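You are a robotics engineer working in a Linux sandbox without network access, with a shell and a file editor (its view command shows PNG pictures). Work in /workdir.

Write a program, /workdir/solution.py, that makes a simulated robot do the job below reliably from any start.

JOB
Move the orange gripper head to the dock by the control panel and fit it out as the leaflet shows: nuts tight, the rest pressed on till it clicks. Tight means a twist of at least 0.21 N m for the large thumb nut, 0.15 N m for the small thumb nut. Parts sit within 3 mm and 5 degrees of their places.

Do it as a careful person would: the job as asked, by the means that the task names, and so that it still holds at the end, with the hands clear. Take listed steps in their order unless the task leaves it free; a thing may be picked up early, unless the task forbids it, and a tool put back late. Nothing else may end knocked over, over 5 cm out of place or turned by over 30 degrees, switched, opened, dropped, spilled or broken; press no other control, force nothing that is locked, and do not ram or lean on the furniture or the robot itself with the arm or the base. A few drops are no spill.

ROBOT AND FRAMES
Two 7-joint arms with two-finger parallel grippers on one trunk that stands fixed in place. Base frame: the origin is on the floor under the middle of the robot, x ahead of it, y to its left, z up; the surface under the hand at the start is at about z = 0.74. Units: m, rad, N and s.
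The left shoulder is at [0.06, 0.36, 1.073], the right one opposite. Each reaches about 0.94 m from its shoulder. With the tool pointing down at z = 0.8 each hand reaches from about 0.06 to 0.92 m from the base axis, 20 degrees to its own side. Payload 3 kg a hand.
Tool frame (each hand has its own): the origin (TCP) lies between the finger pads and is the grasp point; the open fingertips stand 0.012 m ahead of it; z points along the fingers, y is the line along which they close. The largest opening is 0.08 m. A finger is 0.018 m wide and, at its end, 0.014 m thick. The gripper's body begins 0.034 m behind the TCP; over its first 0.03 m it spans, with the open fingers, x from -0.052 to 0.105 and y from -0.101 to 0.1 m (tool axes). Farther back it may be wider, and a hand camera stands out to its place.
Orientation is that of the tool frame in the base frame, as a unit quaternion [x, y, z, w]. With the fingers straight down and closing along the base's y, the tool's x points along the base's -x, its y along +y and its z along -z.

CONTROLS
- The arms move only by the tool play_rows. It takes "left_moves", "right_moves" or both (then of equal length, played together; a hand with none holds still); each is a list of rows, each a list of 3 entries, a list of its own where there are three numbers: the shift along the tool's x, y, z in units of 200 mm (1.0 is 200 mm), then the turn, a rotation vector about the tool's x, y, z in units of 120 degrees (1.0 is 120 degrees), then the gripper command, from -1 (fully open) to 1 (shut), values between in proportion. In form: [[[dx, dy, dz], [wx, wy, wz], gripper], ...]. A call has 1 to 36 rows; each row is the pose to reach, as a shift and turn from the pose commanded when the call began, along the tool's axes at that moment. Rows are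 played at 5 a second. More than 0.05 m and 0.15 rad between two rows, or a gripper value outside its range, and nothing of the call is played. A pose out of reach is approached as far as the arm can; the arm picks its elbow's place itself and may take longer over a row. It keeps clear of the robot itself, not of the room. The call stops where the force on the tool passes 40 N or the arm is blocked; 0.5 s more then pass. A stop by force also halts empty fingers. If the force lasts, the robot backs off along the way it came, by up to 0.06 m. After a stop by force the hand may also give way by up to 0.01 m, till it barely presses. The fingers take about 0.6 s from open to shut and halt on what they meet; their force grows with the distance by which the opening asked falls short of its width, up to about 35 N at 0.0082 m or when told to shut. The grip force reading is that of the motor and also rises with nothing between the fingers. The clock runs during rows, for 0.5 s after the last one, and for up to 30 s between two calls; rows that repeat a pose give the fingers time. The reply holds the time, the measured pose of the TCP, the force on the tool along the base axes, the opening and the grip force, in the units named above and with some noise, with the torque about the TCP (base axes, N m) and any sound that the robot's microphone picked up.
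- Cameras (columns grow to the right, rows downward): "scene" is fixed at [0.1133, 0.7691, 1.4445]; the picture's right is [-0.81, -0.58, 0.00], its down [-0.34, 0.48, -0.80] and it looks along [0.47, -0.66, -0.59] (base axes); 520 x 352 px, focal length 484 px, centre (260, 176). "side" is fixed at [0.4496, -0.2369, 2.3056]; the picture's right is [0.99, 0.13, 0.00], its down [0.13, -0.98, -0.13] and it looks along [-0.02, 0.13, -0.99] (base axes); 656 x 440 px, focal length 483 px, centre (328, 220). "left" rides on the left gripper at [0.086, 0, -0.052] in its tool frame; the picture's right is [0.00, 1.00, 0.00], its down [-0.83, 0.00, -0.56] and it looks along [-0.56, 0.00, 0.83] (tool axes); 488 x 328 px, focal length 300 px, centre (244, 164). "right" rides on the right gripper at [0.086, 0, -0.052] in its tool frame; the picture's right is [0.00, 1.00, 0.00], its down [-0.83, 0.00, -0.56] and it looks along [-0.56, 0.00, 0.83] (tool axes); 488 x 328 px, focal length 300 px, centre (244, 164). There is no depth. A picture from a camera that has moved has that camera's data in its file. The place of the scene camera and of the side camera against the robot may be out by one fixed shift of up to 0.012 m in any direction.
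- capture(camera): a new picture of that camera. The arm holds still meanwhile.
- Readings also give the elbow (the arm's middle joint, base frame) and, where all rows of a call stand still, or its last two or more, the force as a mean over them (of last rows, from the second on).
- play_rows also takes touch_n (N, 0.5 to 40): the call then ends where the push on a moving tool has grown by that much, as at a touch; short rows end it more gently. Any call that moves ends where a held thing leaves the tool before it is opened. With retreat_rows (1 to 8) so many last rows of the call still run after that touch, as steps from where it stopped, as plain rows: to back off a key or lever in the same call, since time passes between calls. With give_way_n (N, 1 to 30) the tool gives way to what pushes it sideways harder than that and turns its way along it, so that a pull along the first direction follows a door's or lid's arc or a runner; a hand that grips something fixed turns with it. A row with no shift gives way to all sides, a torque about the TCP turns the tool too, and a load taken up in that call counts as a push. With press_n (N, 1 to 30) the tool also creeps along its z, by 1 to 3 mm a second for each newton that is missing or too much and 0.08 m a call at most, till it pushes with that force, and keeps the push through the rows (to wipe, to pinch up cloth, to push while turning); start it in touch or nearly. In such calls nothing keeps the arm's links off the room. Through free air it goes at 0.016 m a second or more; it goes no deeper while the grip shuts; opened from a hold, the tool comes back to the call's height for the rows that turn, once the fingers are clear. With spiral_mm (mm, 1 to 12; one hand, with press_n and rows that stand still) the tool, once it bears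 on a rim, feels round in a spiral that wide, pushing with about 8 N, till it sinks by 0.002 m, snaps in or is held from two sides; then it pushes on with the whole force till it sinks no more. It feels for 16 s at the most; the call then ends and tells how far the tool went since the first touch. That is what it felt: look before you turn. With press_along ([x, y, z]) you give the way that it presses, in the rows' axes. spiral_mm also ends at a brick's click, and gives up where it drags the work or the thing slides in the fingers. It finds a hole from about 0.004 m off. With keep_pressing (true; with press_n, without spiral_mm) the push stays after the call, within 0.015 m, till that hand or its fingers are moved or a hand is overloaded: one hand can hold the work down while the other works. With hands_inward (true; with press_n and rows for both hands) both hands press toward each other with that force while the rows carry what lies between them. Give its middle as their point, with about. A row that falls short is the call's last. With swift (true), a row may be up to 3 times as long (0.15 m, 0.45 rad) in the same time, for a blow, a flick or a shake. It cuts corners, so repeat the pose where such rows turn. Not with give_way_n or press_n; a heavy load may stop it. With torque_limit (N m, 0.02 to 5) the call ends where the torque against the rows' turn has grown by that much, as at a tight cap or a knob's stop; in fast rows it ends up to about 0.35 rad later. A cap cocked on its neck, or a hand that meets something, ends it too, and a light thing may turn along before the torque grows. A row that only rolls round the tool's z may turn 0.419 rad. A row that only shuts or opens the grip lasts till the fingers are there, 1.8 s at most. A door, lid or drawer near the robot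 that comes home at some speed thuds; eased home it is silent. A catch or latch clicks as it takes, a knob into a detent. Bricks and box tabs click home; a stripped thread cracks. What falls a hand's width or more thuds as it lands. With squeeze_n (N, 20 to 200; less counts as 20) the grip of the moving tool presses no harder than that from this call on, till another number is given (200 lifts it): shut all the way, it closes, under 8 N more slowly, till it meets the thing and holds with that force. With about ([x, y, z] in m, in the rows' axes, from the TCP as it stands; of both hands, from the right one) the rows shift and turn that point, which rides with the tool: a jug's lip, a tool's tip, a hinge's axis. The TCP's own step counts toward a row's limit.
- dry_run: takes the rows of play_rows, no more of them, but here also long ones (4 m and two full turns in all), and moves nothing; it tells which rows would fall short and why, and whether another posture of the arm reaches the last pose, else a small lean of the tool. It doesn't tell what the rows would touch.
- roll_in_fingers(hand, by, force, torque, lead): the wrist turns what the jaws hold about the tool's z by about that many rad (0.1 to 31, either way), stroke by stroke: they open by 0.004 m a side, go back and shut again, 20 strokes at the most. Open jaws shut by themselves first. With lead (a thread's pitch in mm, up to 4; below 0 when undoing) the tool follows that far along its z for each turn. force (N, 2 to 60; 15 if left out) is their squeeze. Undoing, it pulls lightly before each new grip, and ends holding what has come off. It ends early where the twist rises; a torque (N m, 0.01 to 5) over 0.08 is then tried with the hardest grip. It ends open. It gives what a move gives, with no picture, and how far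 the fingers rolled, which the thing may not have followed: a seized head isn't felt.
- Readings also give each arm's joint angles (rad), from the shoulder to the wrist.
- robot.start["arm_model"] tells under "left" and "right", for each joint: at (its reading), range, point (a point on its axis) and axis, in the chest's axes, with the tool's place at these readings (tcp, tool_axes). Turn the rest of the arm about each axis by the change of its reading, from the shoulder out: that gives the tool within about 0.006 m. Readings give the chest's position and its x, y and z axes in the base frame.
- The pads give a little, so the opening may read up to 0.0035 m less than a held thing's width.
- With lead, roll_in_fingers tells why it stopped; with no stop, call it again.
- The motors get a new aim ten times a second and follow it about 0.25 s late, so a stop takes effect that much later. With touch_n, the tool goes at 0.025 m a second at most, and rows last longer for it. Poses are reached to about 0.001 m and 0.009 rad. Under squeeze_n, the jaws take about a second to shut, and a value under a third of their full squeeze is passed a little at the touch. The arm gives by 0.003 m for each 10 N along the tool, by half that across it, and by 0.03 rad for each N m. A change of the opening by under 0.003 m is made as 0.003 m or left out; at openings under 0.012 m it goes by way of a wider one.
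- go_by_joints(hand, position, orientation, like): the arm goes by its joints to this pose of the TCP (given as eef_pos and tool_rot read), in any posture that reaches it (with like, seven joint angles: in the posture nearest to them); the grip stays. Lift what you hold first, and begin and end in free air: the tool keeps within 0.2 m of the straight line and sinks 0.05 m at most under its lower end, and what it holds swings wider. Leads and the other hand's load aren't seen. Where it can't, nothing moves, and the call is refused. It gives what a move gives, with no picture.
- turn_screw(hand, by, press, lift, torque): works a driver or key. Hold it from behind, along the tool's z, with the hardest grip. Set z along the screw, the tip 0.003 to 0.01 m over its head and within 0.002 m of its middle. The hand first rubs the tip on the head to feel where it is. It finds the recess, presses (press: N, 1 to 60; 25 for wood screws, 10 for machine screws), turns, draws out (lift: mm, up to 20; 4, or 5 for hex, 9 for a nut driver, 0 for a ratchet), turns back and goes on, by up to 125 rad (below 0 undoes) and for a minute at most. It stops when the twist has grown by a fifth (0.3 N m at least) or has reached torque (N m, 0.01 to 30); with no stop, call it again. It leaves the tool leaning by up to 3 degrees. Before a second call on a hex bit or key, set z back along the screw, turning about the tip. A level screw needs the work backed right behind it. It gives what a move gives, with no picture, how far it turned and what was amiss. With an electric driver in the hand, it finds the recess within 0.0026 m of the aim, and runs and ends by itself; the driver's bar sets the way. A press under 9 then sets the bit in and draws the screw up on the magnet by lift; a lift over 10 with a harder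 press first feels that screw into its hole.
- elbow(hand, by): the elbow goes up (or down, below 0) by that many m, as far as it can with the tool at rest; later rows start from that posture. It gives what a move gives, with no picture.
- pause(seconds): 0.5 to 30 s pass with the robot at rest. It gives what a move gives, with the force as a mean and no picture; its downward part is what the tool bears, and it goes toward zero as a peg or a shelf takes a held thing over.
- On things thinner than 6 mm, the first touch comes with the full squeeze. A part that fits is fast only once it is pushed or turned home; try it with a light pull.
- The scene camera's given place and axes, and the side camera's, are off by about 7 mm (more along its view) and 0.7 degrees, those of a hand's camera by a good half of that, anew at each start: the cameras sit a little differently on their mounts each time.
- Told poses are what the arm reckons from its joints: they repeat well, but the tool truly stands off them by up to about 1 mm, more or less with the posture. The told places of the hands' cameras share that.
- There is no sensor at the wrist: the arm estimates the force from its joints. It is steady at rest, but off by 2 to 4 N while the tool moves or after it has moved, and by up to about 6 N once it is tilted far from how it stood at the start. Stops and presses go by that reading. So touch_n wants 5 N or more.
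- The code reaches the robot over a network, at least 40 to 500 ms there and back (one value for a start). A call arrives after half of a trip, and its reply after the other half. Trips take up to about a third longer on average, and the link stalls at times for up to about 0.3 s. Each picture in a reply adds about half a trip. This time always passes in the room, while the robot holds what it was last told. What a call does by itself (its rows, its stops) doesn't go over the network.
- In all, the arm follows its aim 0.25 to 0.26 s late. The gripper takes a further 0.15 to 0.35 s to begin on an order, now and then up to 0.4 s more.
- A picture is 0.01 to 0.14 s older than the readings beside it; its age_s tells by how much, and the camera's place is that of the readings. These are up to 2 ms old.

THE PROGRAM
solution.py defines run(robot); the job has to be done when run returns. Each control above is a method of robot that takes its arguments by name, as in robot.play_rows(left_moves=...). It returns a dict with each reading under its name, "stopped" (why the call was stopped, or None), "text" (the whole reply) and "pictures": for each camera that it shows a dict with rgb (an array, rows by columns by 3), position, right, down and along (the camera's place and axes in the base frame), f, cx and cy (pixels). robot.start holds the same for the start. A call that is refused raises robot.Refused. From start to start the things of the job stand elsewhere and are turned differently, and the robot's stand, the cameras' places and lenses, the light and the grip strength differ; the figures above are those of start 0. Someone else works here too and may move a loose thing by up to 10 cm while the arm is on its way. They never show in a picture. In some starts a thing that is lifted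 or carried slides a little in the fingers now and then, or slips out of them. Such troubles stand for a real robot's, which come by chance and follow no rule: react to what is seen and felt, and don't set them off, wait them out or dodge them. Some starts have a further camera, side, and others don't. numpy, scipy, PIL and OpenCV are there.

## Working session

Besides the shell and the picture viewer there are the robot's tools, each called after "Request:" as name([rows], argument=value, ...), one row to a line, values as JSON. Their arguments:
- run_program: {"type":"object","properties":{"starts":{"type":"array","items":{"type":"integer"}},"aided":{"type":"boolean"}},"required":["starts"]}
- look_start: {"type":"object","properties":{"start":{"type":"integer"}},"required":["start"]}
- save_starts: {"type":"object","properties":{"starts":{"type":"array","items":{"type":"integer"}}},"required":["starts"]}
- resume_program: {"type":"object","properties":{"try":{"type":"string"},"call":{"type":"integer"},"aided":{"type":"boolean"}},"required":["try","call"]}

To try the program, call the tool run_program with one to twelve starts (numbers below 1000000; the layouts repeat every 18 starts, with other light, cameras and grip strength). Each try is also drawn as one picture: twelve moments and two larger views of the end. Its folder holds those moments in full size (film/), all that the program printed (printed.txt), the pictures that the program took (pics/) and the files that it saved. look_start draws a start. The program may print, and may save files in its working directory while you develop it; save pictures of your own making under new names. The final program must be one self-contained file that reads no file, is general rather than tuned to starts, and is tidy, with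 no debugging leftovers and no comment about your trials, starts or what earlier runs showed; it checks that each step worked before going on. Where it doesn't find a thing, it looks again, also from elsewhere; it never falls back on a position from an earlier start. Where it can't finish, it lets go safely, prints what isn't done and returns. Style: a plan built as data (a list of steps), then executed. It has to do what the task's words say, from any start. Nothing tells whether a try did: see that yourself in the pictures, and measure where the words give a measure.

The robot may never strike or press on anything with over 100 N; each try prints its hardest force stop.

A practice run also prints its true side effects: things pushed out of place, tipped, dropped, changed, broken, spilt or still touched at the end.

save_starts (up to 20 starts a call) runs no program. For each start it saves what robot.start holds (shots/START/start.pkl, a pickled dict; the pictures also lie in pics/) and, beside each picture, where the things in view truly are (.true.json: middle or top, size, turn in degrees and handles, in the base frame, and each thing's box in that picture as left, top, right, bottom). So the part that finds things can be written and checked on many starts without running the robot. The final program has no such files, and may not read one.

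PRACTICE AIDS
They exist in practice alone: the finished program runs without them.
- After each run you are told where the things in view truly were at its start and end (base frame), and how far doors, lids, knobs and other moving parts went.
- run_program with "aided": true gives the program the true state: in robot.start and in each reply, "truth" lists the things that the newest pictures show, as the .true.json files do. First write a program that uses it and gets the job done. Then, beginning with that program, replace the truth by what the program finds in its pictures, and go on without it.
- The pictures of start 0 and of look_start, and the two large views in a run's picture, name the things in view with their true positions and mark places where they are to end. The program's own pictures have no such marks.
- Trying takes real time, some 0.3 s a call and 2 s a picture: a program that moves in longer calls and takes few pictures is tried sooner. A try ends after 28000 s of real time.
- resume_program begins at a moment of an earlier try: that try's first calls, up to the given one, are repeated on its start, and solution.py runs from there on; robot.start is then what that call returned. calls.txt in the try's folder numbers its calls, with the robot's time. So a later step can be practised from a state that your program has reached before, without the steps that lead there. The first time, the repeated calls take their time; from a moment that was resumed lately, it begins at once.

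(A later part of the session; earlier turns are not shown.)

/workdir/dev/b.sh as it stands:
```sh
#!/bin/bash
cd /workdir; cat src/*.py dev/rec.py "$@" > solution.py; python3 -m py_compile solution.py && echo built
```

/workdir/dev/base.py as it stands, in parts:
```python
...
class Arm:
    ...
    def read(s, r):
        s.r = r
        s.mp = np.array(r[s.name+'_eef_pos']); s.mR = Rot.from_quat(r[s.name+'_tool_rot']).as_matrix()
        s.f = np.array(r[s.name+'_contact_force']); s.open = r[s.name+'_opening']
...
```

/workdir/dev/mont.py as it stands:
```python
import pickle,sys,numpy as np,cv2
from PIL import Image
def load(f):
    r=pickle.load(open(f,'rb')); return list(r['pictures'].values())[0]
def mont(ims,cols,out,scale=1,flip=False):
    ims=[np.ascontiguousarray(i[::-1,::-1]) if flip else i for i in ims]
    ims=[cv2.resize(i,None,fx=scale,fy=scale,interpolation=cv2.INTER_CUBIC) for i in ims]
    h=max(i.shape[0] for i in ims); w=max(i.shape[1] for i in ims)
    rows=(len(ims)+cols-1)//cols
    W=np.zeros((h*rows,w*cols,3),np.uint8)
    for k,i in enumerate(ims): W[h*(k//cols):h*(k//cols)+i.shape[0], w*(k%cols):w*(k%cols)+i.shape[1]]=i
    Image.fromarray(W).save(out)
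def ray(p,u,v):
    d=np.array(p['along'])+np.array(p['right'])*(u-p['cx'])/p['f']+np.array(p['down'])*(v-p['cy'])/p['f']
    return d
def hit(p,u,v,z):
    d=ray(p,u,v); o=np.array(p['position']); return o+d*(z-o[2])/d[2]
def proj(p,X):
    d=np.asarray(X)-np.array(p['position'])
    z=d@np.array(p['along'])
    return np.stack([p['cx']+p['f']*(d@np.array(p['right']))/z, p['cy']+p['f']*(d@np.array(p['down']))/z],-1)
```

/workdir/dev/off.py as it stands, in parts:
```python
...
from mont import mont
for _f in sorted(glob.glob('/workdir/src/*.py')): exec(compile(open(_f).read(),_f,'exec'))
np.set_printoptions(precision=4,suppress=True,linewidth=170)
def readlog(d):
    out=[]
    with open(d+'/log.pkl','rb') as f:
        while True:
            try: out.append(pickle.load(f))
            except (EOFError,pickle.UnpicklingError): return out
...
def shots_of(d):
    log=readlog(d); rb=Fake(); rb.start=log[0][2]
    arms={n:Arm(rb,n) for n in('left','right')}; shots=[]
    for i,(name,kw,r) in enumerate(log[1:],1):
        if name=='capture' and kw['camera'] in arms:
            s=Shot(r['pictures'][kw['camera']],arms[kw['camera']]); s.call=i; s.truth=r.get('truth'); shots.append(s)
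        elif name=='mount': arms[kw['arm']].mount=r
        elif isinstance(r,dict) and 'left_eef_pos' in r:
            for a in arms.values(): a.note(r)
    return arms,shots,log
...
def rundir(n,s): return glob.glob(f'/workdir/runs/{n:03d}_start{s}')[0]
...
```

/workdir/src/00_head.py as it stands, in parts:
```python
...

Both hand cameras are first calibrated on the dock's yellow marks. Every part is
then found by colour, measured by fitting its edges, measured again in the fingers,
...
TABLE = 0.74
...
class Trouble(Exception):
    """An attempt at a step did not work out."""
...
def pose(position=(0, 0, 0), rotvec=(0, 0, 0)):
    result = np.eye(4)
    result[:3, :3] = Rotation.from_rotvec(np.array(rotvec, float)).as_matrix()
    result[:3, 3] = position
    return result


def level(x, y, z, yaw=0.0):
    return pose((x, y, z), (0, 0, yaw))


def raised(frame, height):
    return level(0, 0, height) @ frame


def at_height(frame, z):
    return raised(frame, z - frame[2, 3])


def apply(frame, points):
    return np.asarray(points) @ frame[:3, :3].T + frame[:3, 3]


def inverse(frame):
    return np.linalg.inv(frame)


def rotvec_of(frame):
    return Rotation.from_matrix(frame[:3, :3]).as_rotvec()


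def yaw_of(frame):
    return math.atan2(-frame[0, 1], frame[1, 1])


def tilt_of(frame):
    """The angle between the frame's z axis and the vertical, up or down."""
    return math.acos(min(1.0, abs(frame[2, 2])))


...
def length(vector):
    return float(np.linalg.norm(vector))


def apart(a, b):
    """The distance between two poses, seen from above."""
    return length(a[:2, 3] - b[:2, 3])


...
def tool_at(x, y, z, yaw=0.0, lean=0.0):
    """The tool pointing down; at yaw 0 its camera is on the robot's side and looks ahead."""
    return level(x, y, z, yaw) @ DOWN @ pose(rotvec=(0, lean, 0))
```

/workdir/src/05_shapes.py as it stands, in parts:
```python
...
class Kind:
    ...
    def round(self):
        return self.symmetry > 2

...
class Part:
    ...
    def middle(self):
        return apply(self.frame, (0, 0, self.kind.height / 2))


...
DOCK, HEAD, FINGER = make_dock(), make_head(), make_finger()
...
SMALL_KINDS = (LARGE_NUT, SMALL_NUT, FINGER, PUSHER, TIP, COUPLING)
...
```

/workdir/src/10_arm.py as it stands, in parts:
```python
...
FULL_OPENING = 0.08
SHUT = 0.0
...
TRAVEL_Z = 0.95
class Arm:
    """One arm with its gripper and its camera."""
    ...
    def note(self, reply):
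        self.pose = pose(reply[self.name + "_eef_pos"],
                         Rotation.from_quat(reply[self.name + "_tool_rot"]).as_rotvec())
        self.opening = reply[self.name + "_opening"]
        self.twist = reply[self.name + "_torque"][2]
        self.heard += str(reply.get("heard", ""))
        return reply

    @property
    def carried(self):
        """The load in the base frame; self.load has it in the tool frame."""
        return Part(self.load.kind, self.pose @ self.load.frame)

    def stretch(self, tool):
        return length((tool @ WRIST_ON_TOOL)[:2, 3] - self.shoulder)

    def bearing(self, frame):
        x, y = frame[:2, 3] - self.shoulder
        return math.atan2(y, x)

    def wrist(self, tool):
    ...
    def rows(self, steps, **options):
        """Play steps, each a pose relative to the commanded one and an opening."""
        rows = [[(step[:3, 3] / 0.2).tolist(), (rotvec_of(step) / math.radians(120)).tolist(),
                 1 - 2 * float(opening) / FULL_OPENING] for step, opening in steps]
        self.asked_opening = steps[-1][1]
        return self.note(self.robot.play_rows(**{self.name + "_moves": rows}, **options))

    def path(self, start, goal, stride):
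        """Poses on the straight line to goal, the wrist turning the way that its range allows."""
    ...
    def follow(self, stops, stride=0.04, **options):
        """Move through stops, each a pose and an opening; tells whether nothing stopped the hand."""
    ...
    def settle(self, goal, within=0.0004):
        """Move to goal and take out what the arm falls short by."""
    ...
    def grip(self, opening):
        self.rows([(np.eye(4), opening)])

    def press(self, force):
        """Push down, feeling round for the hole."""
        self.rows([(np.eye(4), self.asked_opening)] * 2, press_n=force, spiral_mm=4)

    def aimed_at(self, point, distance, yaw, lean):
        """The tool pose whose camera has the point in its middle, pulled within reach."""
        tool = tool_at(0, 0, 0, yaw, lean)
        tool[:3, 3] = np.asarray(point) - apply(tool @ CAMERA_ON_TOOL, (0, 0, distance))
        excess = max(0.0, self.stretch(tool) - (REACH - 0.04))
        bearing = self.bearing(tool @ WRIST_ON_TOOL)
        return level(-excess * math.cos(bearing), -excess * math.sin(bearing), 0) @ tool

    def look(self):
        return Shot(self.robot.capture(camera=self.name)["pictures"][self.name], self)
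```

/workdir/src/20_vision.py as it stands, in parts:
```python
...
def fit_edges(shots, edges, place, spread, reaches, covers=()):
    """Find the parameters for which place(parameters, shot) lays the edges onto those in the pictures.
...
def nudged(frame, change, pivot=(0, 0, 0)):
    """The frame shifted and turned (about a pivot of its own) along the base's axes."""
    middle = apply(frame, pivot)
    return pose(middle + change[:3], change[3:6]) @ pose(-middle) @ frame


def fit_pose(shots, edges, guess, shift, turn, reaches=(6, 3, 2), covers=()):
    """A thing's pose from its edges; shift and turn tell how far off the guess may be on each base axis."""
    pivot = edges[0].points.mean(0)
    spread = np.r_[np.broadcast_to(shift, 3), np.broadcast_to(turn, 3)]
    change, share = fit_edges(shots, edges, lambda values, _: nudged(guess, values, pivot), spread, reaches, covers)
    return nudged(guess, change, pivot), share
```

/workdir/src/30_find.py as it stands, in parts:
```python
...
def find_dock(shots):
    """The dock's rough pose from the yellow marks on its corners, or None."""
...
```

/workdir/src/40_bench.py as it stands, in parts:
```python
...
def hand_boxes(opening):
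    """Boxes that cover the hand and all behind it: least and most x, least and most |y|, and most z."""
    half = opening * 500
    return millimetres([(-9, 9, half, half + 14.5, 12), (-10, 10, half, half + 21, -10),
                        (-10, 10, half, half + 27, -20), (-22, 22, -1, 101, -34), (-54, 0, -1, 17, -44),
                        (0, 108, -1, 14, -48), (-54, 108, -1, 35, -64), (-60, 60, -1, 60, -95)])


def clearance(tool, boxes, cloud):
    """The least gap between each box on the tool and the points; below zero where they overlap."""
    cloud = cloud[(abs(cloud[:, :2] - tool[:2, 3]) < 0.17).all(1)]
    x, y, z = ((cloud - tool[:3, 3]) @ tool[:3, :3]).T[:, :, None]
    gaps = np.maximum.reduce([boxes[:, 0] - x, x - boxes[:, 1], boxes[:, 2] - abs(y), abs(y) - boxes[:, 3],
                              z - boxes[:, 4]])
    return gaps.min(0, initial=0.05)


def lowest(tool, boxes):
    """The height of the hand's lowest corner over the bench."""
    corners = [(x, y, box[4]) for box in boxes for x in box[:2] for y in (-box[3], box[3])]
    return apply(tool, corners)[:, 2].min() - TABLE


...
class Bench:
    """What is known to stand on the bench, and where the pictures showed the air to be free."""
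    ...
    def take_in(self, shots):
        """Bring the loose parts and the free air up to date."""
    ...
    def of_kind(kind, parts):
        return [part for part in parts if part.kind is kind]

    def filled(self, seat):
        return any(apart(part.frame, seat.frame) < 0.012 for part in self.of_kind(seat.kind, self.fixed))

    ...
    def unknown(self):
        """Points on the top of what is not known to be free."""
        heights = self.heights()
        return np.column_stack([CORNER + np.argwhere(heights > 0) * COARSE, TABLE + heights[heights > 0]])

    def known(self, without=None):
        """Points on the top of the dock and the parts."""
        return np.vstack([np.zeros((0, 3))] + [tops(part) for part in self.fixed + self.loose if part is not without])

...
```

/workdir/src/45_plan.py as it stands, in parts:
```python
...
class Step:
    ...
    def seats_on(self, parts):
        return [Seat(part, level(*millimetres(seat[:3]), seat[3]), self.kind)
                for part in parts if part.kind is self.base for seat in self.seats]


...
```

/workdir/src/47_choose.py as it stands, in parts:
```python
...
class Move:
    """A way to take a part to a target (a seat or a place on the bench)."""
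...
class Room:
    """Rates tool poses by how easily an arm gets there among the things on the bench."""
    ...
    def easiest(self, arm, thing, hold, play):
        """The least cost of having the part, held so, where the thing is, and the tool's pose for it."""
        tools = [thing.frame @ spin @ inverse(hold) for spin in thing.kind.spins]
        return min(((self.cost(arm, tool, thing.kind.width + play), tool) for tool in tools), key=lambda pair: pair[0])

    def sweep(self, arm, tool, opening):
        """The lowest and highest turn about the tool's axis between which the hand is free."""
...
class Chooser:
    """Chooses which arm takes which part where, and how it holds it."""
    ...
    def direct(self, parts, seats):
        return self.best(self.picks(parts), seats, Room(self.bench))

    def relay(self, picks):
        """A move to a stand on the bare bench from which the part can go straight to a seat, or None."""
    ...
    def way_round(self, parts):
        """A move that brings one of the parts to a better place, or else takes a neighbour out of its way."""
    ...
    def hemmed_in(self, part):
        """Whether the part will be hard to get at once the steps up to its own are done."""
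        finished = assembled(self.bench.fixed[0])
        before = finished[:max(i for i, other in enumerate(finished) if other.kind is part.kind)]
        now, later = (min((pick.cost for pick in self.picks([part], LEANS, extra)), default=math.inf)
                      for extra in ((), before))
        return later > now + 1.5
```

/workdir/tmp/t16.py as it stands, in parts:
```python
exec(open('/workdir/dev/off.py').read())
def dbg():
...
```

```bash
cd /workdir; python3 - <<'E'
def sub(f,a,b,n=1):
    s=open(f).read(); assert a in s,(f,a); open(f,'w').write(s.replace(a,b,n))
f='src/10_arm.py'
sub(f,'''    def stretch(self, tool):''','''    @property
    def holding(self):
        return self.load is not None and abs(self.opening - self.load.kind.width + 0.001) < 0.003

    def stretch(self, tool):''')
sub(f,'''    def aimed_at(''','''    def roll(self, angle, thread):
        """One stroke in the fingers; tells whether the twist rose."""
        reply = self.note(self.robot.roll_in_fingers(hand=self.name, by=angle, force=15, torque=1.3 * thread.torque,
                                                     lead=1000 * thread.pitch))
        self.asked_opening = self.opening
        return "twist" in (reply["stopped"] or "")

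    def aimed_at(''')
sub(f,'''        return self.note(self.robot.play_rows(''','''        return self.note(self.robot.play_rows(''')
f='src/40_bench.py'
sub(f,'''def clearance(tool''','''def load_box(load):
    x, y, z = np.vstack(load.pieces).T
    return np.array([[x.min(), x.max(), -1, abs(y).max(), z.max()]])


def clearance(tool''')
E
cat > src/50_job.py <<'E'


# ---------------------------------------------------------------- the job

HOVER = 0.09
DOCK_SEARCH = [(0.58, 0.05), (0.7, 0.2), (0.45, 0.2), (0.45, -0.1), (0.7, -0.15), (0.55, 0.45), (0.55, -0.4)]
# Yaw from the arm's bearing, lean, distance, and aim to the side.
CALIBRATION_VIEWS = [(0, 0.6, 0.3, 0), (0, 0.6, 0.3, 0.11), (1.2, 0.3, 0.3, 0), (1.2, 0, 0.34, 0), (0, 0, 0.32, 0),
                     (-1.2, 0, 0.34, 0), (-1.2, 0.45, 0.3, 0)]
# Aim ahead of the dock, distance and lean; then the aims to the side for each arm.
SURVEY_ROWS = [(-0.1, 0.38, 0.5), (0.18, 0.42, 0.15)]
SURVEY_COLUMNS = {"left": (0.08, 0.36), "right": (-0.2, -0.47)}
TRIES = 8


class Job:
    def __init__(self, robot):
        self.arms = [Arm(robot, "left"), Arm(robot, "right")]
        self.bench = Bench()
        self.chooser = Chooser(self.bench, self.arms)

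    # ------------------------------------------------------------ moving about

    def fly(self, arm, goal, opening=None):
        """Take the hand to goal over everything on the bench, the other hand making room first."""
        for other in self.arms:
            if other is not arm:
                self.park(other)
        self.route(arm, goal, opening or arm.asked_opening)

    def park(self, arm):
        if apart(arm.pose, arm.home) > 0.02:
            self.route(arm, arm.home, arm.asked_opening)

    def route(self, arm, goal, opening):
        cloud = np.vstack([self.bench.known(), self.bench.unknown()])
        boxes = np.vstack([hand_boxes(max(opening, arm.opening))] + ([load_box(arm.load)] if arm.load else []))
        for z in [*np.arange(TABLE, TRAVEL_Z, 0.01), TRAVEL_Z]:
            ends = [at_height(tool, max(z, tool[2, 3])) for tool in (arm.pose, goal)]
            way = ends[:1] + arm.path(*ends, 0.015)
            if all(lowest(tool, boxes) > 0.02 and clearance(tool, boxes, cloud).min() > 0.015 for tool in way):
                break
        stops = []
        if ends[0][2, 3] > arm.pose[2, 3] + 0.001:
            stops += [(tool, arm.asked_opening) for tool in arm.path(arm.pose, ends[0], 0.02) + ends[:1]]
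        stops.append((ends[1], opening))
        if ends[1][2, 3] > goal[2, 3] + 0.001:
            stops += [(tool, opening) for tool in ends[1:] * 2 + arm.path(ends[1], goal, 0.02)]
        if not arm.follow(stops):
            raise Trouble("the hand was stopped on its way")

    def view(self, arm, point, distance, yaw, lean):
        self.fly(arm, arm.aimed_at(point, distance, yaw, lean), FULL_OPENING)
        return arm.look()

    # ------------------------------------------------------------ looking about

    def nearest_arm(self, point):
        return min(self.arms, key=lambda arm: length(np.asarray(point)[:2] - arm.shoulder))

    def get_bearings(self):
        """Find the dock, calibrate both cameras on it and find the parts."""
        shots, dock = [], None
        for spot in DOCK_SEARCH:
            shots.append(self.view(self.nearest_arm(spot), (*spot, TABLE), 0.42, 0, 0.3))
            dock = find_dock(shots)
            if dock is not None:
                break
        else:
            raise Trouble("the dock was not found")
        for arm in self.arms:
            shots, dock = self.calibrate(arm, dock)
            self.bench.fixed[:] = self.bench.fixed or [Part(DOCK, dock)]
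            self.bench.take_in(shots + self.survey(arm))

    def calibrate(self, arm, dock):
        for closer in (0, 0.03):
            shots = [self.view(arm, apply(level(*dock[:3, 3], arm.bearing(dock) + yaw), (0, side, 0)),
                               distance + closer, arm.bearing(dock) + yaw, lean)
                     for yaw, lean, distance, side in CALIBRATION_VIEWS]
            frame, share = calibrate(arm, shots, dock)
            note("calibrated", arm=arm.name, mount=arm.mount, dock=frame, share=share)  #dev
            if share > 0.6:
                arm.bench_tones = np.median([shot.bench_tones for shot in shots], 0)
                note("tones", arm=arm.name, tones=arm.bench_tones)  #dev
                return shots, frame
        raise Trouble(f"the {arm.name} camera could not be calibrated")

    def survey(self, arm, shift=(0, 0)):
        """Pictures of this arm's half of the bench."""
        x, y = self.bench.fixed[0].frame[:2, 3] + shift
        return [self.view(arm, (x + ahead, y + side, TABLE), distance, 0, lean)
                for i, side in enumerate(SURVEY_COLUMNS[arm.name])
                for ahead, distance, lean in SURVEY_ROWS[::-1 if i % 2 else 1]]

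    def look_round(self, point):
        """Look at a place from three sides."""
        arm = self.nearest_arm(point)
        bearing = arm.bearing(pose(point))
        self.bench.take_in([self.view(arm, (*point[:2], TABLE), 0.38, bearing + yaw, lean)
                            for yaw, lean in ((0.9, 0.1), (0, 0.45), (-0.9, 0.1))])

    def loose_parts(self, kind):
        """The parts of this kind on the bench, searched for if none is known."""
        searches = [(arm, shift) for shift in ((0, 0), (0.06, 0.12), (-0.05, -0.12)) for arm in self.arms[::-1]]
        while not Bench.of_kind(kind, self.bench.loose):
            if not searches:
                raise Trouble(f"no {kind.name} was found")
            self.bench.take_in(self.survey(*searches.pop(0)))
        return Bench.of_kind(kind, self.bench.loose)

    def refit(self, shot, part, shift, turn, hidden_by=()):
        """The part where its edges are in the picture, with the share of them found as its score."""
        covers = [piece for other in hidden_by if other is not part for piece in other.pieces
                  if other.middle[2] > part.middle[2]]
        frame, share = fit_pose([shot], part.kind.edges, part.frame, shift, turn, (8, 4, 2, 2), covers)
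        return Part(part.kind, frame, share)

    # ------------------------------------------------------------ taking up and putting down

    def grasp_pose(self, arm, part, hold):
        cost, tool = Room(self.bench, part).easiest(arm, part, hold, GRIP_PLAY)
        if cost == math.inf:
            raise Trouble(f"there is no room to grip the {part.kind.name}")
        return tool

    def pick(self, move):
        """Look at the part from above, straddle it, look again, grip it and check the grip."""
        arm, part, kind = move.arm, move.part, move.part.kind
        back, opening = level(0, 0, -HOVER), min(FULL_OPENING, kind.width + GRIP_PLAY)
        self.fly(arm, self.grasp_pose(arm, part, move.hold) @ back, opening)
        shot = arm.look()
        self.bench.take_in([shot])
        seen = [other for other in Bench.of_kind(kind, self.bench.loose)
                if other is not part and apart(other.frame, part.frame) < 0.012]
        note("hover", kind=kind.name, was=part.frame, seen=[(p.frame, p.score) for p in seen])  #dev
        if not seen:
            self.lose(part)
        part = seen[0]
        tool = self.grasp_pose(arm, part, move.hold)
        if length(rotvec_of(inverse(arm.pose) @ tool)) > 0.1:
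            self.fly(arm, tool @ back)
        arm.move(tool @ back)
        if not arm.move(tool, 0.005, touch_n=7):
            arm.move(tool @ back, 0.02)
            self.lose(part)
        free = 1e-4 if kind is not HEAD else 0.02
        close = self.refit(arm.look(), part, (0.003, 0.003, free / 10), (free, free, 1e-4 if kind.round else 0.05))
        note("close", kind=kind.name, was=part.frame, seen=close.frame, share=close.score)  #dev
        if close.score < 0.4 or apart(close.frame, part.frame) > 0.005:
            arm.move(tool @ back, 0.02)
            self.lose(part)
        arm.settle(close.frame @ inverse(part.frame) @ tool)
        held = inverse(arm.pose) @ close.frame
        held[1, 3] = 0
        arm.load = Part(kind, held)
        self.bench.loose.remove(part)
        arm.grip(SHUT)
        note("gripped", kind=kind.name, held=held, opening=arm.opening)  #dev
        if not arm.holding:
            self.let_go(arm)
            self.lose(part)

    def lose(self, part):
        """Forget where the part was, and look for it there."""
        self.bench.loose = [other for other in self.bench.loose if other is not part]
        self.look_round(part.middle)
        raise Trouble(f"the {part.kind.name} was not where it was expected")

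    def let_go(self, arm, rise=0.07):
        part = arm.carried
        arm.load = None
        arm.grip(min(FULL_OPENING, part.kind.width + RELEASE_PLAY))
        arm.move(arm.pose @ level(0, 0, -rise), 0.02)
        return part

    def measure_load(self, arm, shot):
        """Bring the load's place in the fingers up to date."""
        load = arm.load
        pivot = apply(inverse(load.frame), (0, 0, 0))
        spread = (0.001, 0.0003, 0.0002, 0.003, 0.003, 1e-4) if load.kind.round else (0.002, 0.0005, 0.002, 0.01, 0.04, 0.02)
        change, share = fit_edges([shot], load.kind.edges, lambda values, _: shot.tool @ nudged(load.frame, values, pivot),
                                  spread, (10, 6, 3, 2))
        note("in hand", kind=load.kind.name, change=change, share=share, held=load.frame)  #dev
        if share < 0.4 or not arm.holding:
            raise Trouble(f"the {load.kind.name} does not sit in the fingers as it should")
        load.frame = nudged(load.frame, change, pivot)

    def bring_over(self, arm, target, height):
        """Carry the load to this height over the target and look; gives the spin chosen for it."""
        cost, tool = Room(self.bench).easiest(arm, target, arm.load.frame, RELEASE_PLAY)
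        if cost == math.inf:
            raise Trouble(f"there is no room to put the {target.kind.name} down")
        spin = inverse(target.frame) @ tool @ arm.load.frame
        self.fly(arm, raised(tool, height))
        shot = arm.look()
        self.measure_load(arm, shot)
        return spin, shot

    def put_down(self, arm, stand):
        """Stand the load on the bench."""
        spin, shot = self.bring_over(arm, stand, 0.045)
        tool = stand.frame @ spin @ inverse(arm.load.frame)
        arm.move(raised(tool, 0.04))
        arm.move(raised(tool, -0.0005), 0.005, touch_n=6)
        if arm.pose[2, 3] > tool[2, 3] + 0.006:
            raise Trouble("something is in the way on the bench")
        part = self.let_go(arm)
        self.bench.loose.append(Part(part.kind, level(*part.frame[:2, 3], TABLE, yaw_of(stand.frame))))

    def shift(self, parts):
        """Move one of the parts, or what is in their way, to a better place on the bench."""
        move = self.chooser.way_round(parts)
        if move is None:
            self.look_round(parts[0].middle)
            raise Trouble(f"the {parts[0].kind.name} is out of reach")
        note("relay", kind=move.part.kind.name, arm=move.arm.name, cost=move.cost, to=move.target.frame)  #dev
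        self.pick(move)
        self.put_down(move.arm, move.target)

    # ------------------------------------------------------------ fitting parts

    def fit_on(self, arm, step, seat):
        """Bring the load onto its seat, make it fast, let go and check it."""
        lead_in = step.lead_in / 1000
        spin, shot = self.bring_over(arm, seat, lead_in + 0.008)
        if seat.base.kind is not DOCK:
            base = self.refit(shot, seat.base, (0.001, 0.001, 0.0003), (0.002, 0.002, 0.03 if seat.base.kind is FINGER else 0.005),
                              self.bench.fixed + [arm.carried])
            note("base", kind=base.kind.name, was=seat.base.frame, seen=base.frame, share=base.score)  #dev
            if base.score > 0.5:
                seat = replace(seat, base=base)
        tool = seat.frame @ spin @ inverse(arm.load.frame)
        arm.settle(raised(tool, lead_in + 0.003))
        arm.move(raised(tool, -0.001), 0.004, touch_n=7)
        note("lowered", kind=step.kind.name, tool=tool, at=arm.pose, seat=seat.frame)  #dev
        getattr(self, step.means)(arm, tool, *step.settings)
        self.let_go(arm, 0.1 if step.kind is HEAD else 0.06)
        self.check_seated(arm, Part(step.kind, seat.frame))

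    def check_seated(self, arm, part):
        turn = 1e-4 if part.kind.round else 0.04
        seen = self.refit(arm.look(), part, (0.002, 0.002, 0.0005), (0.005, 0.005, turn), self.bench.fixed)
        note("seated", kind=part.kind.name, was=part.frame, seen=seen.frame, share=seen.score)  #dev
        if seen.score < 0.35 or length(seen.middle - part.middle) > 0.003:
            self.look_round(part.middle)
            raise Trouble(f"the {part.kind.name} is not seen on its seat")
        self.bench.fixed.append(part if part.kind.round else Part(part.kind, level(*seen.frame[:2, 3], part.frame[2, 3], yaw_of(seen.frame))))

    @staticmethod
    def sink(arm, tool, height, force):
        """Feel for the hole unless the hand is down to this height over tool already, and check that it gets there."""
        if arm.pose[2, 3] > tool[2, 3] + height + 0.001:
            arm.press(force)
            note("pressed", tool=tool, at=arm.pose, heard=arm.heard)  #dev
        if arm.pose[2, 3] > tool[2, 3] + height + 0.002 or not arm.holding:
            raise Trouble(f"the {arm.load.kind.name} does not go on")

    def lay_on(self, arm, tool):
        self.sink(arm, tool, 0, 12)

    def press_on(self, arm, tool):
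        arm.heard = ""
        self.sink(arm, tool, 0, 26)
        if not arm.heard:
            arm.press(30)
            note("pressed again", tool=tool, at=arm.pose, heard=arm.heard)  #dev
        if not arm.heard:
            raise Trouble(f"the {arm.load.kind.name} did not click")

    def screw_on(self, arm, tool, thread):
        """Set the nut on its thread, run it down in light strokes and tighten it."""
        self.sink(arm, tool, thread.length, 8)
        width = arm.load.kind.width
        wide = width + 0.009
        seated = tool_at(*arm.carried.middle[:2], tool[2, 3], yaw_of(tool))
        low, high = Room(self.bench).sweep(arm, seated, wide)
        note("sweep", low=low, high=high)  #dev
        if high - low < 0.3:
            raise Trouble("there is no room to turn the nut")
        load, arm.load = arm.load, None
        arm.grip(wide)
        arm.move(raised(seated, thread.length) @ level(0, 0, 0, high))
        rise = thread.pitch * (high - low) / (2 * math.pi)
        turns = np.linspace(0, low - high, math.ceil((high - low) / 0.41) + 1)
        stroke = [(level(0, 0, 0, turn), wide) for turn in (*turns, turns[-1])]
        stroke += [(level(0, 0, rise * (1 - turn / turns[-1]), turn), width - 0.0045) for turn in turns[::-1]]
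        for _ in range(int((thread.length - 0.0005) / rise)):
            if arm.rows(stroke)["stopped"]:
                break
        note("stroked", at=arm.pose, tool=tool)  #dev
        begin = seated @ level(0, 0, 0, low)
        for _ in range(math.ceil(thread.length / rise)):
            arm.grip(wide)
            arm.move(begin)
            rose = arm.roll(high - low, thread)
            note("rolled", rose=rose, at=arm.pose)  #dev
            if rose or _ * (high - low) > 5:
                arm.grip(wide)
                arm.move(begin)
                if self.tighten(arm, high - low) > thread.torque:
                    arm.load = load
                    return
        arm.load = load
        raise Trouble("the nut does not get tight")

    @staticmethod
    def tighten(arm, sweep):
        """Turn on in small steps with the hardest grip, till the fingers slide; gives the twist reached."""
        def twists(count, step, opening):
            return [arm.rows([(level(0, 0, 0, step), opening)])[arm.name + "_torque"][2] for _ in range(count)]

        idle = twists(6, 0.03, arm.asked_opening)
        arm.grip(SHUT)
        readings = twists(min(12, int((sweep - 0.18) / 0.045)), 0.045, SHUT)
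        note("twists", idle=np.array(idle), readings=np.array(readings))  #dev
        return np.convolve(readings, np.ones(4) / 4, "valid").max() - np.mean(idle[3:])

    # ------------------------------------------------------------ carrying out the plan

    def clear_dock(self):
        """Move parts away that would be hard to get at later."""
        for kind in SMALL_KINDS:
            for part in Bench.of_kind(kind, self.bench.loose):
                if part in self.bench.loose and self.chooser.hemmed_in(part):
                    self.shift([part])

    def carry_out(self, step):
        while seats := [seat for seat in step.seats_on(self.bench.fixed) if not self.bench.filled(seat)]:
            parts = self.loose_parts(step.kind)
            move = self.chooser.direct(parts, seats)
            if move is None:
                self.shift(parts)
                continue
            note("move", kind=step.kind.name, arm=move.arm.name, cost=move.cost, at=move.part.frame, state=self)  #dev
            self.pick(move)
            self.fit_on(move.arm, step, move.target)

    def recover(self):
        """Get the hands free again after trouble."""
        for arm in self.arms:
            if arm.load and arm.holding:
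                arm.move(raised(arm.pose, 0.035), 0.01)
                held = Move(0, arm, arm.carried, arm.load.frame, None)
                self.put_down(arm, self.chooser.relay([held]).target)
            elif arm.load:
                part = arm.carried
                arm.load = None
                arm.move(raised(arm.pose, 0.035), 0.01)
                self.look_round(part.middle)

    def persist(self, action, *arguments):
        for attempt in range(TRIES):
            try:
                self.recover()
                return action(*arguments)
            except Trouble as trouble:
                note("trouble", what=str(trouble))  #dev
                last = trouble
        raise last

    def finish(self):
        for arm in self.arms:
            self.park(arm)


def run(robot):
    robot = dev_begin(robot)  #dev
    job = Job(robot)
    steps = list(PLAN)
    try:
        if not dev_resume(job):  #dev
            job.persist(job.get_bearings)  #dedent
            job.persist(job.clear_dock)  #dedent
        while steps:
            job.persist(job.carry_out, steps[0])
            steps.pop(0)
    except (Trouble, robot.Refused) as trouble:
        print(f"Stopped: {trouble}. Not done: {', '.join(step.kind.name for step in steps)}.")
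    job.finish()
    note("end")  #dev
E
cat > dev/rec.py <<'E'


import pickle as _pk, base64 as _b64, zlib as _zl
_R=None; STATE=None
class Recorder:
    def __init__(s, robot):
        s._r=robot; s.start=robot.start; s.Refused=robot.Refused; s.n=0; s.t=robot.start['t']; s.f=open('log.pkl','wb'); s.txt=open('notes.txt','w')
        _pk.dump(('start',{},robot.start),s.f)
    def __getattr__(s,name):
        fn=getattr(s._r,name)
        def call(**kw):
            try: r=fn(**kw)
            except s.Refused as e:
                note('refused',name=name,why=str(e)[:200]); raise
            s.n+=1; _pk.dump((name,kw,r),s.f); s.f.flush()
            if 't' in r: s.t=r['t']
            if r.get('stopped') or r.get('heard'): s.txt.write(f"    {s.n} {name}: {str(r.get('stopped'))[:110]} | {r.get('heard','')}\n")
            return r
        return call
def dev_begin(robot):
    global _R
    _R=Recorder(robot); return _R
def _short(v):
    if isinstance(v,np.ndarray) and v.shape==(4,4): return f"[{v[0,3]*1e3:.1f} {v[1,3]*1e3:.1f} {v[2,3]*1e3:.1f} y{math.degrees(yaw_of(v)):.1f} t{math.degrees(tilt_of(v)):.1f}]"
    if isinstance(v,np.ndarray): return str(v.round(4).tolist())
    if isinstance(v,float): return f"{v:.3f}"
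    if isinstance(v,(list,tuple)): return '('+' '.join(map(_short,v))+')'
    return str(v)
def note(tag,state=None,**kw):
    if _R is None: return
    if state is not None:
        P=lambda ps:[(p.kind.name,p.frame,p.score) for p in ps]
        st=dict(arms=[(a.mount,a.bench_tones,a.asked_opening,a.load and P([a.load])[0]) for a in state.arms],fixed=P(state.bench.fixed),loose=P(state.bench.loose),free=np.packbits(state.bench.free),bare=state.bench.bare)
        _pk.dump(('state',{'call':_R.n},st),_R.f)
    _pk.dump(('note',dict(kw,tag=tag,call=_R.n),None),_R.f); _R.f.flush()
    _R.txt.write(f"{_R.n} t={_R.t:.0f} {tag}: "+' '.join(f'{k}={_short(v)}' for k,v in kw.items())+'\n'); _R.txt.flush()
    if tag in('trouble','refused','end'): print(_R.n,f't={_R.t:.0f}',tag,*kw.values())
def dev_load(job,st):
    K={k.name:k for k in SMALL_KINDS+(HEAD,DOCK)}; P=lambda ps:[Part(K[n],f,s) for n,f,s in ps]
    for a,(m,t,o,l) in zip(job.arms,st['arms']): a.mount,a.bench_tones,a.asked_opening,a.load=m,t,o,l and P([l])[0]
    b=job.bench; b.fixed,b.loose=P(st['fixed']),P(st['loose']); b.bare=st['bare']; b.free=np.unpackbits(st['free'])[:b.free.size].reshape(b.free.shape)>0
def dev_resume(job):
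    if STATE is None: return False
    dev_load(job,_pk.loads(_zl.decompress(_b64.b64decode(STATE)))); return True
E
cat > dev/state.py <<'E'
"""state.py RUN START CALL -> tmp/state.py, to be appended to the build"""
exec(open('/workdir/dev/off.py').read())
import base64,zlib
log=readlog(rundir(int(sys.argv[1]),int(sys.argv[2])))
st=[r for n,k,r in log if n=='state' and k['call']==int(sys.argv[3])][-1]
open('/workdir/tmp/state.py','w').write('\nSTATE=%r\n'%base64.b64encode(zlib.compress(pickle.dumps(st))).decode())
E
python3 - <<'E'
f='/workdir/dev/off.py'
s=open(f).read()
s=s.replace("for _f in sorted(glob.glob('/workdir/src/*.py')):","for _f in sorted(glob.glob('/workdir/src/*.py'))+['/workdir/dev/rec.py']:")
s=s.replace("""    for i,(name,kw,r) in enumerate(log[1:],1):
        if name=='capture'""","""    i=0
    for name,kw,r in log[1:]:
        if name not in('note','state','mount'): i+=1
        if name=='note' and kw['tag']=='calibrated': arms[kw['arm']].mount=kw['mount']
        elif name=='note' and kw['tag']=='tones': arms[kw['arm']].bench_tones=kw['tones']
        elif name=='state':
            for a,x in zip(arms.values(),r['arms']): a.mount,a.bench_tones=x[:2]
        elif name=='capture'""")
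open(f,'w').write(s)
E
dev/b.sh; grep -n "grip(\|squeeze" src/*.py | head -20
```

```text
built
src/10_arm.py:114:    def grip(self, opening):
src/50_job.py:158:        arm.grip(SHUT)
src/50_job.py:173:        arm.grip(min(FULL_OPENING, part.kind.width + RELEASE_PLAY))
src/50_job.py:282:        arm.grip(wide)
src/50_job.py:294:            arm.grip(wide)
src/50_job.py:299:                arm.grip(wide)
src/50_job.py:314:        arm.grip(SHUT)
```

Request:
run_program(starts=[40,43,36,48], aided=true)

```text
start 40: the program ran to its end; ended at 1246 s after 576 calls; force stops 0; side effects: none; picture: runs/014_start40/film.png
truly, at the start (base frame, m): orange gripper head middle [0.638, 0.252, 0.792], turned 7.0 degrees; gripper finger middle [0.588, -0.271, 0.754], turned 46.0 degrees; gripper finger middle [0.6, -0.424, 0.754], turned 132.0 degrees; large thumb nut middle [0.412, -0.156, 0.75], turned -63.0 degrees; large thumb nut middle [0.388, -0.22, 0.75], turned 33.0 degrees; small thumb nut middle [0.584, -0.083, 0.749], turned 134.0 degrees; small thumb nut middle [0.505, -0.159, 0.749], turned -90.0 degrees; yellow part pusher middle [0.701, 0.078, 0.76], turned -121.0 degrees; black finger tip middle [0.422, -0.362, 0.757], turned -106.0 degrees; black finger tip middle [0.663, -0.275, 0.757], turned 110.0 degrees; black finger tip middle [0.692, -0.376, 0.757], turned 27.0 degrees; black finger tip middle [0.42, 0.043, 0.757], turned 121.0 degrees; blue air coupling middle [0.465, -0.223, 0.757], turned -146.0 degrees; blue air coupling middle [0.68, -0.112, 0.757], turned -45.0 degrees
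truly, at the end (base frame, m): orange gripper head middle [0.58, 0.039, 0.803], turned -90.0 degrees; gripper finger middle [0.581, 0.083, 0.835], turned 91.0 degrees; gripper finger middle [0.581, -0.005, 0.835], turned -90.0 degrees; large thumb nut middle [0.648, 0.04, 0.778], turned 11.0 degrees; large thumb nut middle [0.512, 0.04, 0.778], turned 102.0 degrees; small thumb nut middle [0.581, -0.019, 0.844], turned 85.0 degrees; small thumb nut middle [0.58, 0.097, 0.844], turned -104.0 degrees; yellow part pusher middle [0.58, 0.039, 0.835], turned -61.0 degrees; black finger tip middle [0.611, 0.067, 0.852], turned -103.0 degrees; black finger tip middle [0.551, 0.012, 0.852], turned 125.0 degrees; black finger tip middle [0.551, 0.066, 0.852], turned 118.0 degrees; black finger tip middle [0.611, 0.012, 0.852], turned -149.0 degrees; blue air coupling middle [0.581, -0.054, 0.807], turned -115.0 degrees; blue air coupling middle [0.58, 0.132, 0.807], turned 29.0 degrees
552 t=1203 trouble the blue air coupling does not sit in the fingers as it should
576 t=1246 end

start 43: the program ran to its end; ended at 1836 s after 750 calls; force stops 0; side effects: none; picture: runs/014_start43/film.png
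truly, at the start (base frame, m): orange gripper head middle [0.566, 0.352, 0.792], turned -136.0 degrees; gripper finger middle [0.791, -0.146, 0.754], turned 177.0 degrees; gripper finger middle [0.74, -0.243, 0.754], turned 4.0 degrees; large thumb nut middle [0.573, -0.066, 0.75], turned 135.0 degrees; large thumb nut middle [0.475, -0.11, 0.75], turned -97.0 degrees; small thumb nut middle [0.776, 0.005, 0.749], turned 47.0 degrees; small thumb nut middle [0.71, -0.047, 0.749], turned 109.0 degrees; yellow part pusher middle [0.643, 0.037, 0.76], turned 176.0 degrees; black finger tip middle [0.621, -0.077, 0.757], turned -53.0 degrees; black finger tip middle [0.729, -0.172, 0.757], turned 39.0 degrees; black finger tip middle [0.543, 0.078, 0.757], turned 20.0 degrees; black finger tip middle [0.828, 0.04, 0.757], turned 114.0 degrees; blue air coupling middle [0.856, -0.211, 0.757], turned 122.0 degrees; blue air coupling middle [0.727, -0.12, 0.757], turned -97.0 degrees
truly, at the end (base frame, m): orange gripper head middle [0.68, 0.14, 0.803], turned 89.0 degrees; gripper finger middle [0.681, 0.185, 0.835], turned 90.0 degrees; gripper finger middle [0.68, 0.096, 0.835], turned -91.0 degrees; large thumb nut middle [0.748, 0.14, 0.778], turned 168.0 degrees; large thumb nut middle [0.612, 0.14, 0.778], turned -32.0 degrees; small thumb nut middle [0.681, 0.198, 0.844], turned 136.0 degrees; small thumb nut middle [0.68, 0.082, 0.844], turned 122.0 degrees; yellow part pusher middle [0.68, 0.14, 0.835], turned 172.0 degrees; black finger tip middle [0.651, 0.168, 0.852], turned -144.0 degrees; black finger tip middle [0.71, 0.113, 0.852], turned 53.0 degrees; black finger tip middle [0.65, 0.114, 0.852], turned 53.0 degrees; black finger tip middle [0.828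, 0.04, 0.757], turned 114.0 degrees; blue air coupling middle [0.856, -0.211, 0.757], turned 122.0 degrees; blue air coupling middle [0.727, -0.12, 0.757], turned -97.0 degrees
194 t=438 trouble the large thumb nut does not sit in the fingers as it should
213 t=477 trouble the large thumb nut does not sit in the fingers as it should
357 t=889 trouble the gripper finger was not where it was expected
665 t=1612 trouble the black finger tip was not where it was expected
677 t=1644 trouble the black finger tip was not where it was expected
689 t=1675 trouble the black finger tip was not where it was expected
701 t=1706 trouble the black finger tip was not where it was expected
713 t=1737 trouble the black finger tip was not where it was expected
725 t=1768 trouble the black finger tip was not where it was expected
737 t=1800 trouble the black finger tip was not where it was expected
749 t=1831 trouble the black finger tip was not where it was expected
Stopped: the black finger tip was not where it was expected. Not done: black finger tip, blue air coupling.
750 t=1836 end

start 36: the program ran to its end; ended at 1433 s after 690 calls; force stops 0; side effects: gr air0 is still touched; picture: runs/014_start36/film.png
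truly, at the start (base frame, m): orange gripper head middle [0.412, 0.198, 0.795], turned 31.0 degrees; gripper finger middle [0.629, -0.243, 0.754], turned 71.0 degrees; gripper finger middle [0.563, -0.459, 0.754], turned 64.0 degrees; large thumb nut middle [0.33, -0.229, 0.75], turned 118.0 degrees; large thumb nut middle [0.381, -0.331, 0.75], turned 168.0 degrees; small thumb nut middle [0.528, -0.267, 0.749], turned 7.0 degrees; small thumb nut middle [0.463, -0.372, 0.749], turned 95.0 degrees; yellow part pusher middle [0.375, -0.004, 0.76], turned 165.0 degrees; black finger tip middle [0.463, -0.507, 0.757], turned -161.0 degrees; black finger tip middle [0.443, -0.265, 0.757], turned 82.0 degrees; black finger tip middle [0.404, -0.122, 0.757], turned 124.0 degrees; black finger tip middle [0.56, -0.558, 0.757], turned -89.0 degrees; blue air coupling middle [0.636, -0.438, 0.757], turned 41.0 degrees; blue air coupling middle [0.793, -0.269, 0.757], turned 155.0 degrees
truly, at the end (base frame, m): orange gripper head middle [0.531, -0.06, 0.803], turned 90.0 degrees; gripper finger middle [0.53, -0.104, 0.835], turned -91.0 degrees; gripper finger middle [0.531, -0.016, 0.835], turned 90.0 degrees; large thumb nut middle [0.462, -0.06, 0.778], turned 15.0 degrees; large thumb nut middle [0.598, -0.06, 0.778], turned -82.0 degrees; small thumb nut middle [0.53, -0.118, 0.844], turned -1.0 degrees; small thumb nut middle [0.531, -0.002, 0.844], turned 110.0 degrees; yellow part pusher middle [0.531, -0.06, 0.835], turned 165.0 degrees; black finger tip middle [0.561, -0.033, 0.852], turned -146.0 degrees; black finger tip middle [0.56, -0.088, 0.852], turned 156.0 degrees; black finger tip middle [0.501, -0.033, 0.852], turned -117.0 degrees; black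 finger tip middle [0.5, -0.087, 0.852], turned -75.0 degrees; blue air coupling middle [0.357, 0.5, 1.037], turned 133.0 degrees; blue air coupling middle [0.793, -0.269, 0.757], turned 155.0 degrees
566 t=1246 trouble the blue air coupling does not sit in the fingers as it should
585 t=1279 trouble the blue air coupling does not sit in the fingers as it should
604 t=1305 trouble the blue air coupling does not sit in the fingers as it should
620 t=1329 trouble the blue air coupling does not sit in the fingers as it should
636 t=1352 trouble the blue air coupling does not sit in the fingers as it should
653 t=1377 trouble the blue air coupling does not sit in the fingers as it should
672 t=1403 trouble the blue air coupling does not sit in the fingers as it should
689 t=1428 trouble the blue air coupling does not sit in the fingers as it should
Stopped: the blue air coupling does not sit in the fingers as it should. Not done: blue air coupling.
690 t=1433 end

start 48: the program ran to its end; ended at 1520 s after 691 calls; force stops 0; side effects: gr air1 is still touched; picture: runs/014_start48/film.png
truly, at the start (base frame, m): orange gripper head middle [0.574, 0.343, 0.793], turned -115.0 degrees; gripper finger middle [0.586, -0.207, 0.754], turned 80.0 degrees; gripper finger middle [0.723, -0.515, 0.754], turned -129.0 degrees; large thumb nut middle [0.413, -0.041, 0.75], turned -110.0 degrees; large thumb nut middle [0.586, -0.287, 0.75], turned 48.0 degrees; small thumb nut middle [0.475, -0.204, 0.749], turned -143.0 degrees; small thumb nut middle [0.409, -0.211, 0.749], turned -30.0 degrees; yellow part pusher middle [0.545, 0.085, 0.76], turned 16.0 degrees; black finger tip middle [0.659, -0.32, 0.757], turned 174.0 degrees; black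 finger tip middle [0.627, -0.419, 0.757], turned -27.0 degrees; black finger tip middle [0.73, -0.355, 0.757], turned -65.0 degrees; black finger tip middle [0.399, -0.461, 0.757], turned 129.0 degrees; blue air coupling middle [0.76, -0.292, 0.757], turned 177.0 degrees; blue air coupling middle [0.542, -0.44, 0.757], turned 21.0 degrees; leaflet middle [0.888, 0.286, 0.873], turned -97.0 degrees
truly, at the end (base frame, m): orange gripper head middle [0.58, -0.061, 0.803], turned -90.0 degrees; gripper finger middle [0.581, -0.017, 0.835], turned 91.0 degrees; gripper finger middle [0.58, -0.104, 0.835], turned -90.0 degrees; large thumb nut middle [0.648, -0.06, 0.778], turned 106.0 degrees; large thumb nut middle [0.512, -0.06, 0.778], turned -42.0 degrees; small thumb nut middle [0.58, -0.003, 0.844], turned -154.0 degrees; small thumb nut middle [0.58, -0.119, 0.844], turned -55.0 degrees; yellow part pusher middle [0.58, -0.061, 0.835], turned 1.0 degrees; black finger tip middle [0.551, -0.034, 0.852], turned -126.0 degrees; black finger tip middle [0.55, -0.087, 0.852], turned -27.0 degrees; black finger tip middle [0.61, -0.087, 0.852], turned -5.0 degrees; black finger tip middle [0.611, -0.034, 0.852], turned 145.0 degrees; blue air coupling middle [0.76, -0.292, 0.757], turned 177.0 degrees; blue air coupling middle [0.362, -0.502, 1.037], turned 78.0 degrees
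80 t=134 trouble the large thumb nut was not where it was expected
307 t=730 trouble the gripper finger was not where it was expected
571 t=1324 trouble the blue air coupling does not sit in the fingers as it should
590 t=1353 trouble the blue air coupling does not sit in the fingers as it should
606 t=1379 trouble the blue air coupling does not sit in the fingers as it should
625 t=1407 trouble the blue air coupling does not sit in the fingers as it should
641 t=1435 trouble the blue air coupling does not sit in the fingers as it should
658 t=1462 trouble the blue air coupling does not sit in the fingers as it should
674 t=1489 trouble the blue air coupling does not sit in the fingers as it should
690 t=1515 trouble the blue air coupling does not sit in the fingers as it should
Stopped: the blue air coupling does not sit in the fingers as it should. Not done: blue air coupling.
691 t=1520 end
```

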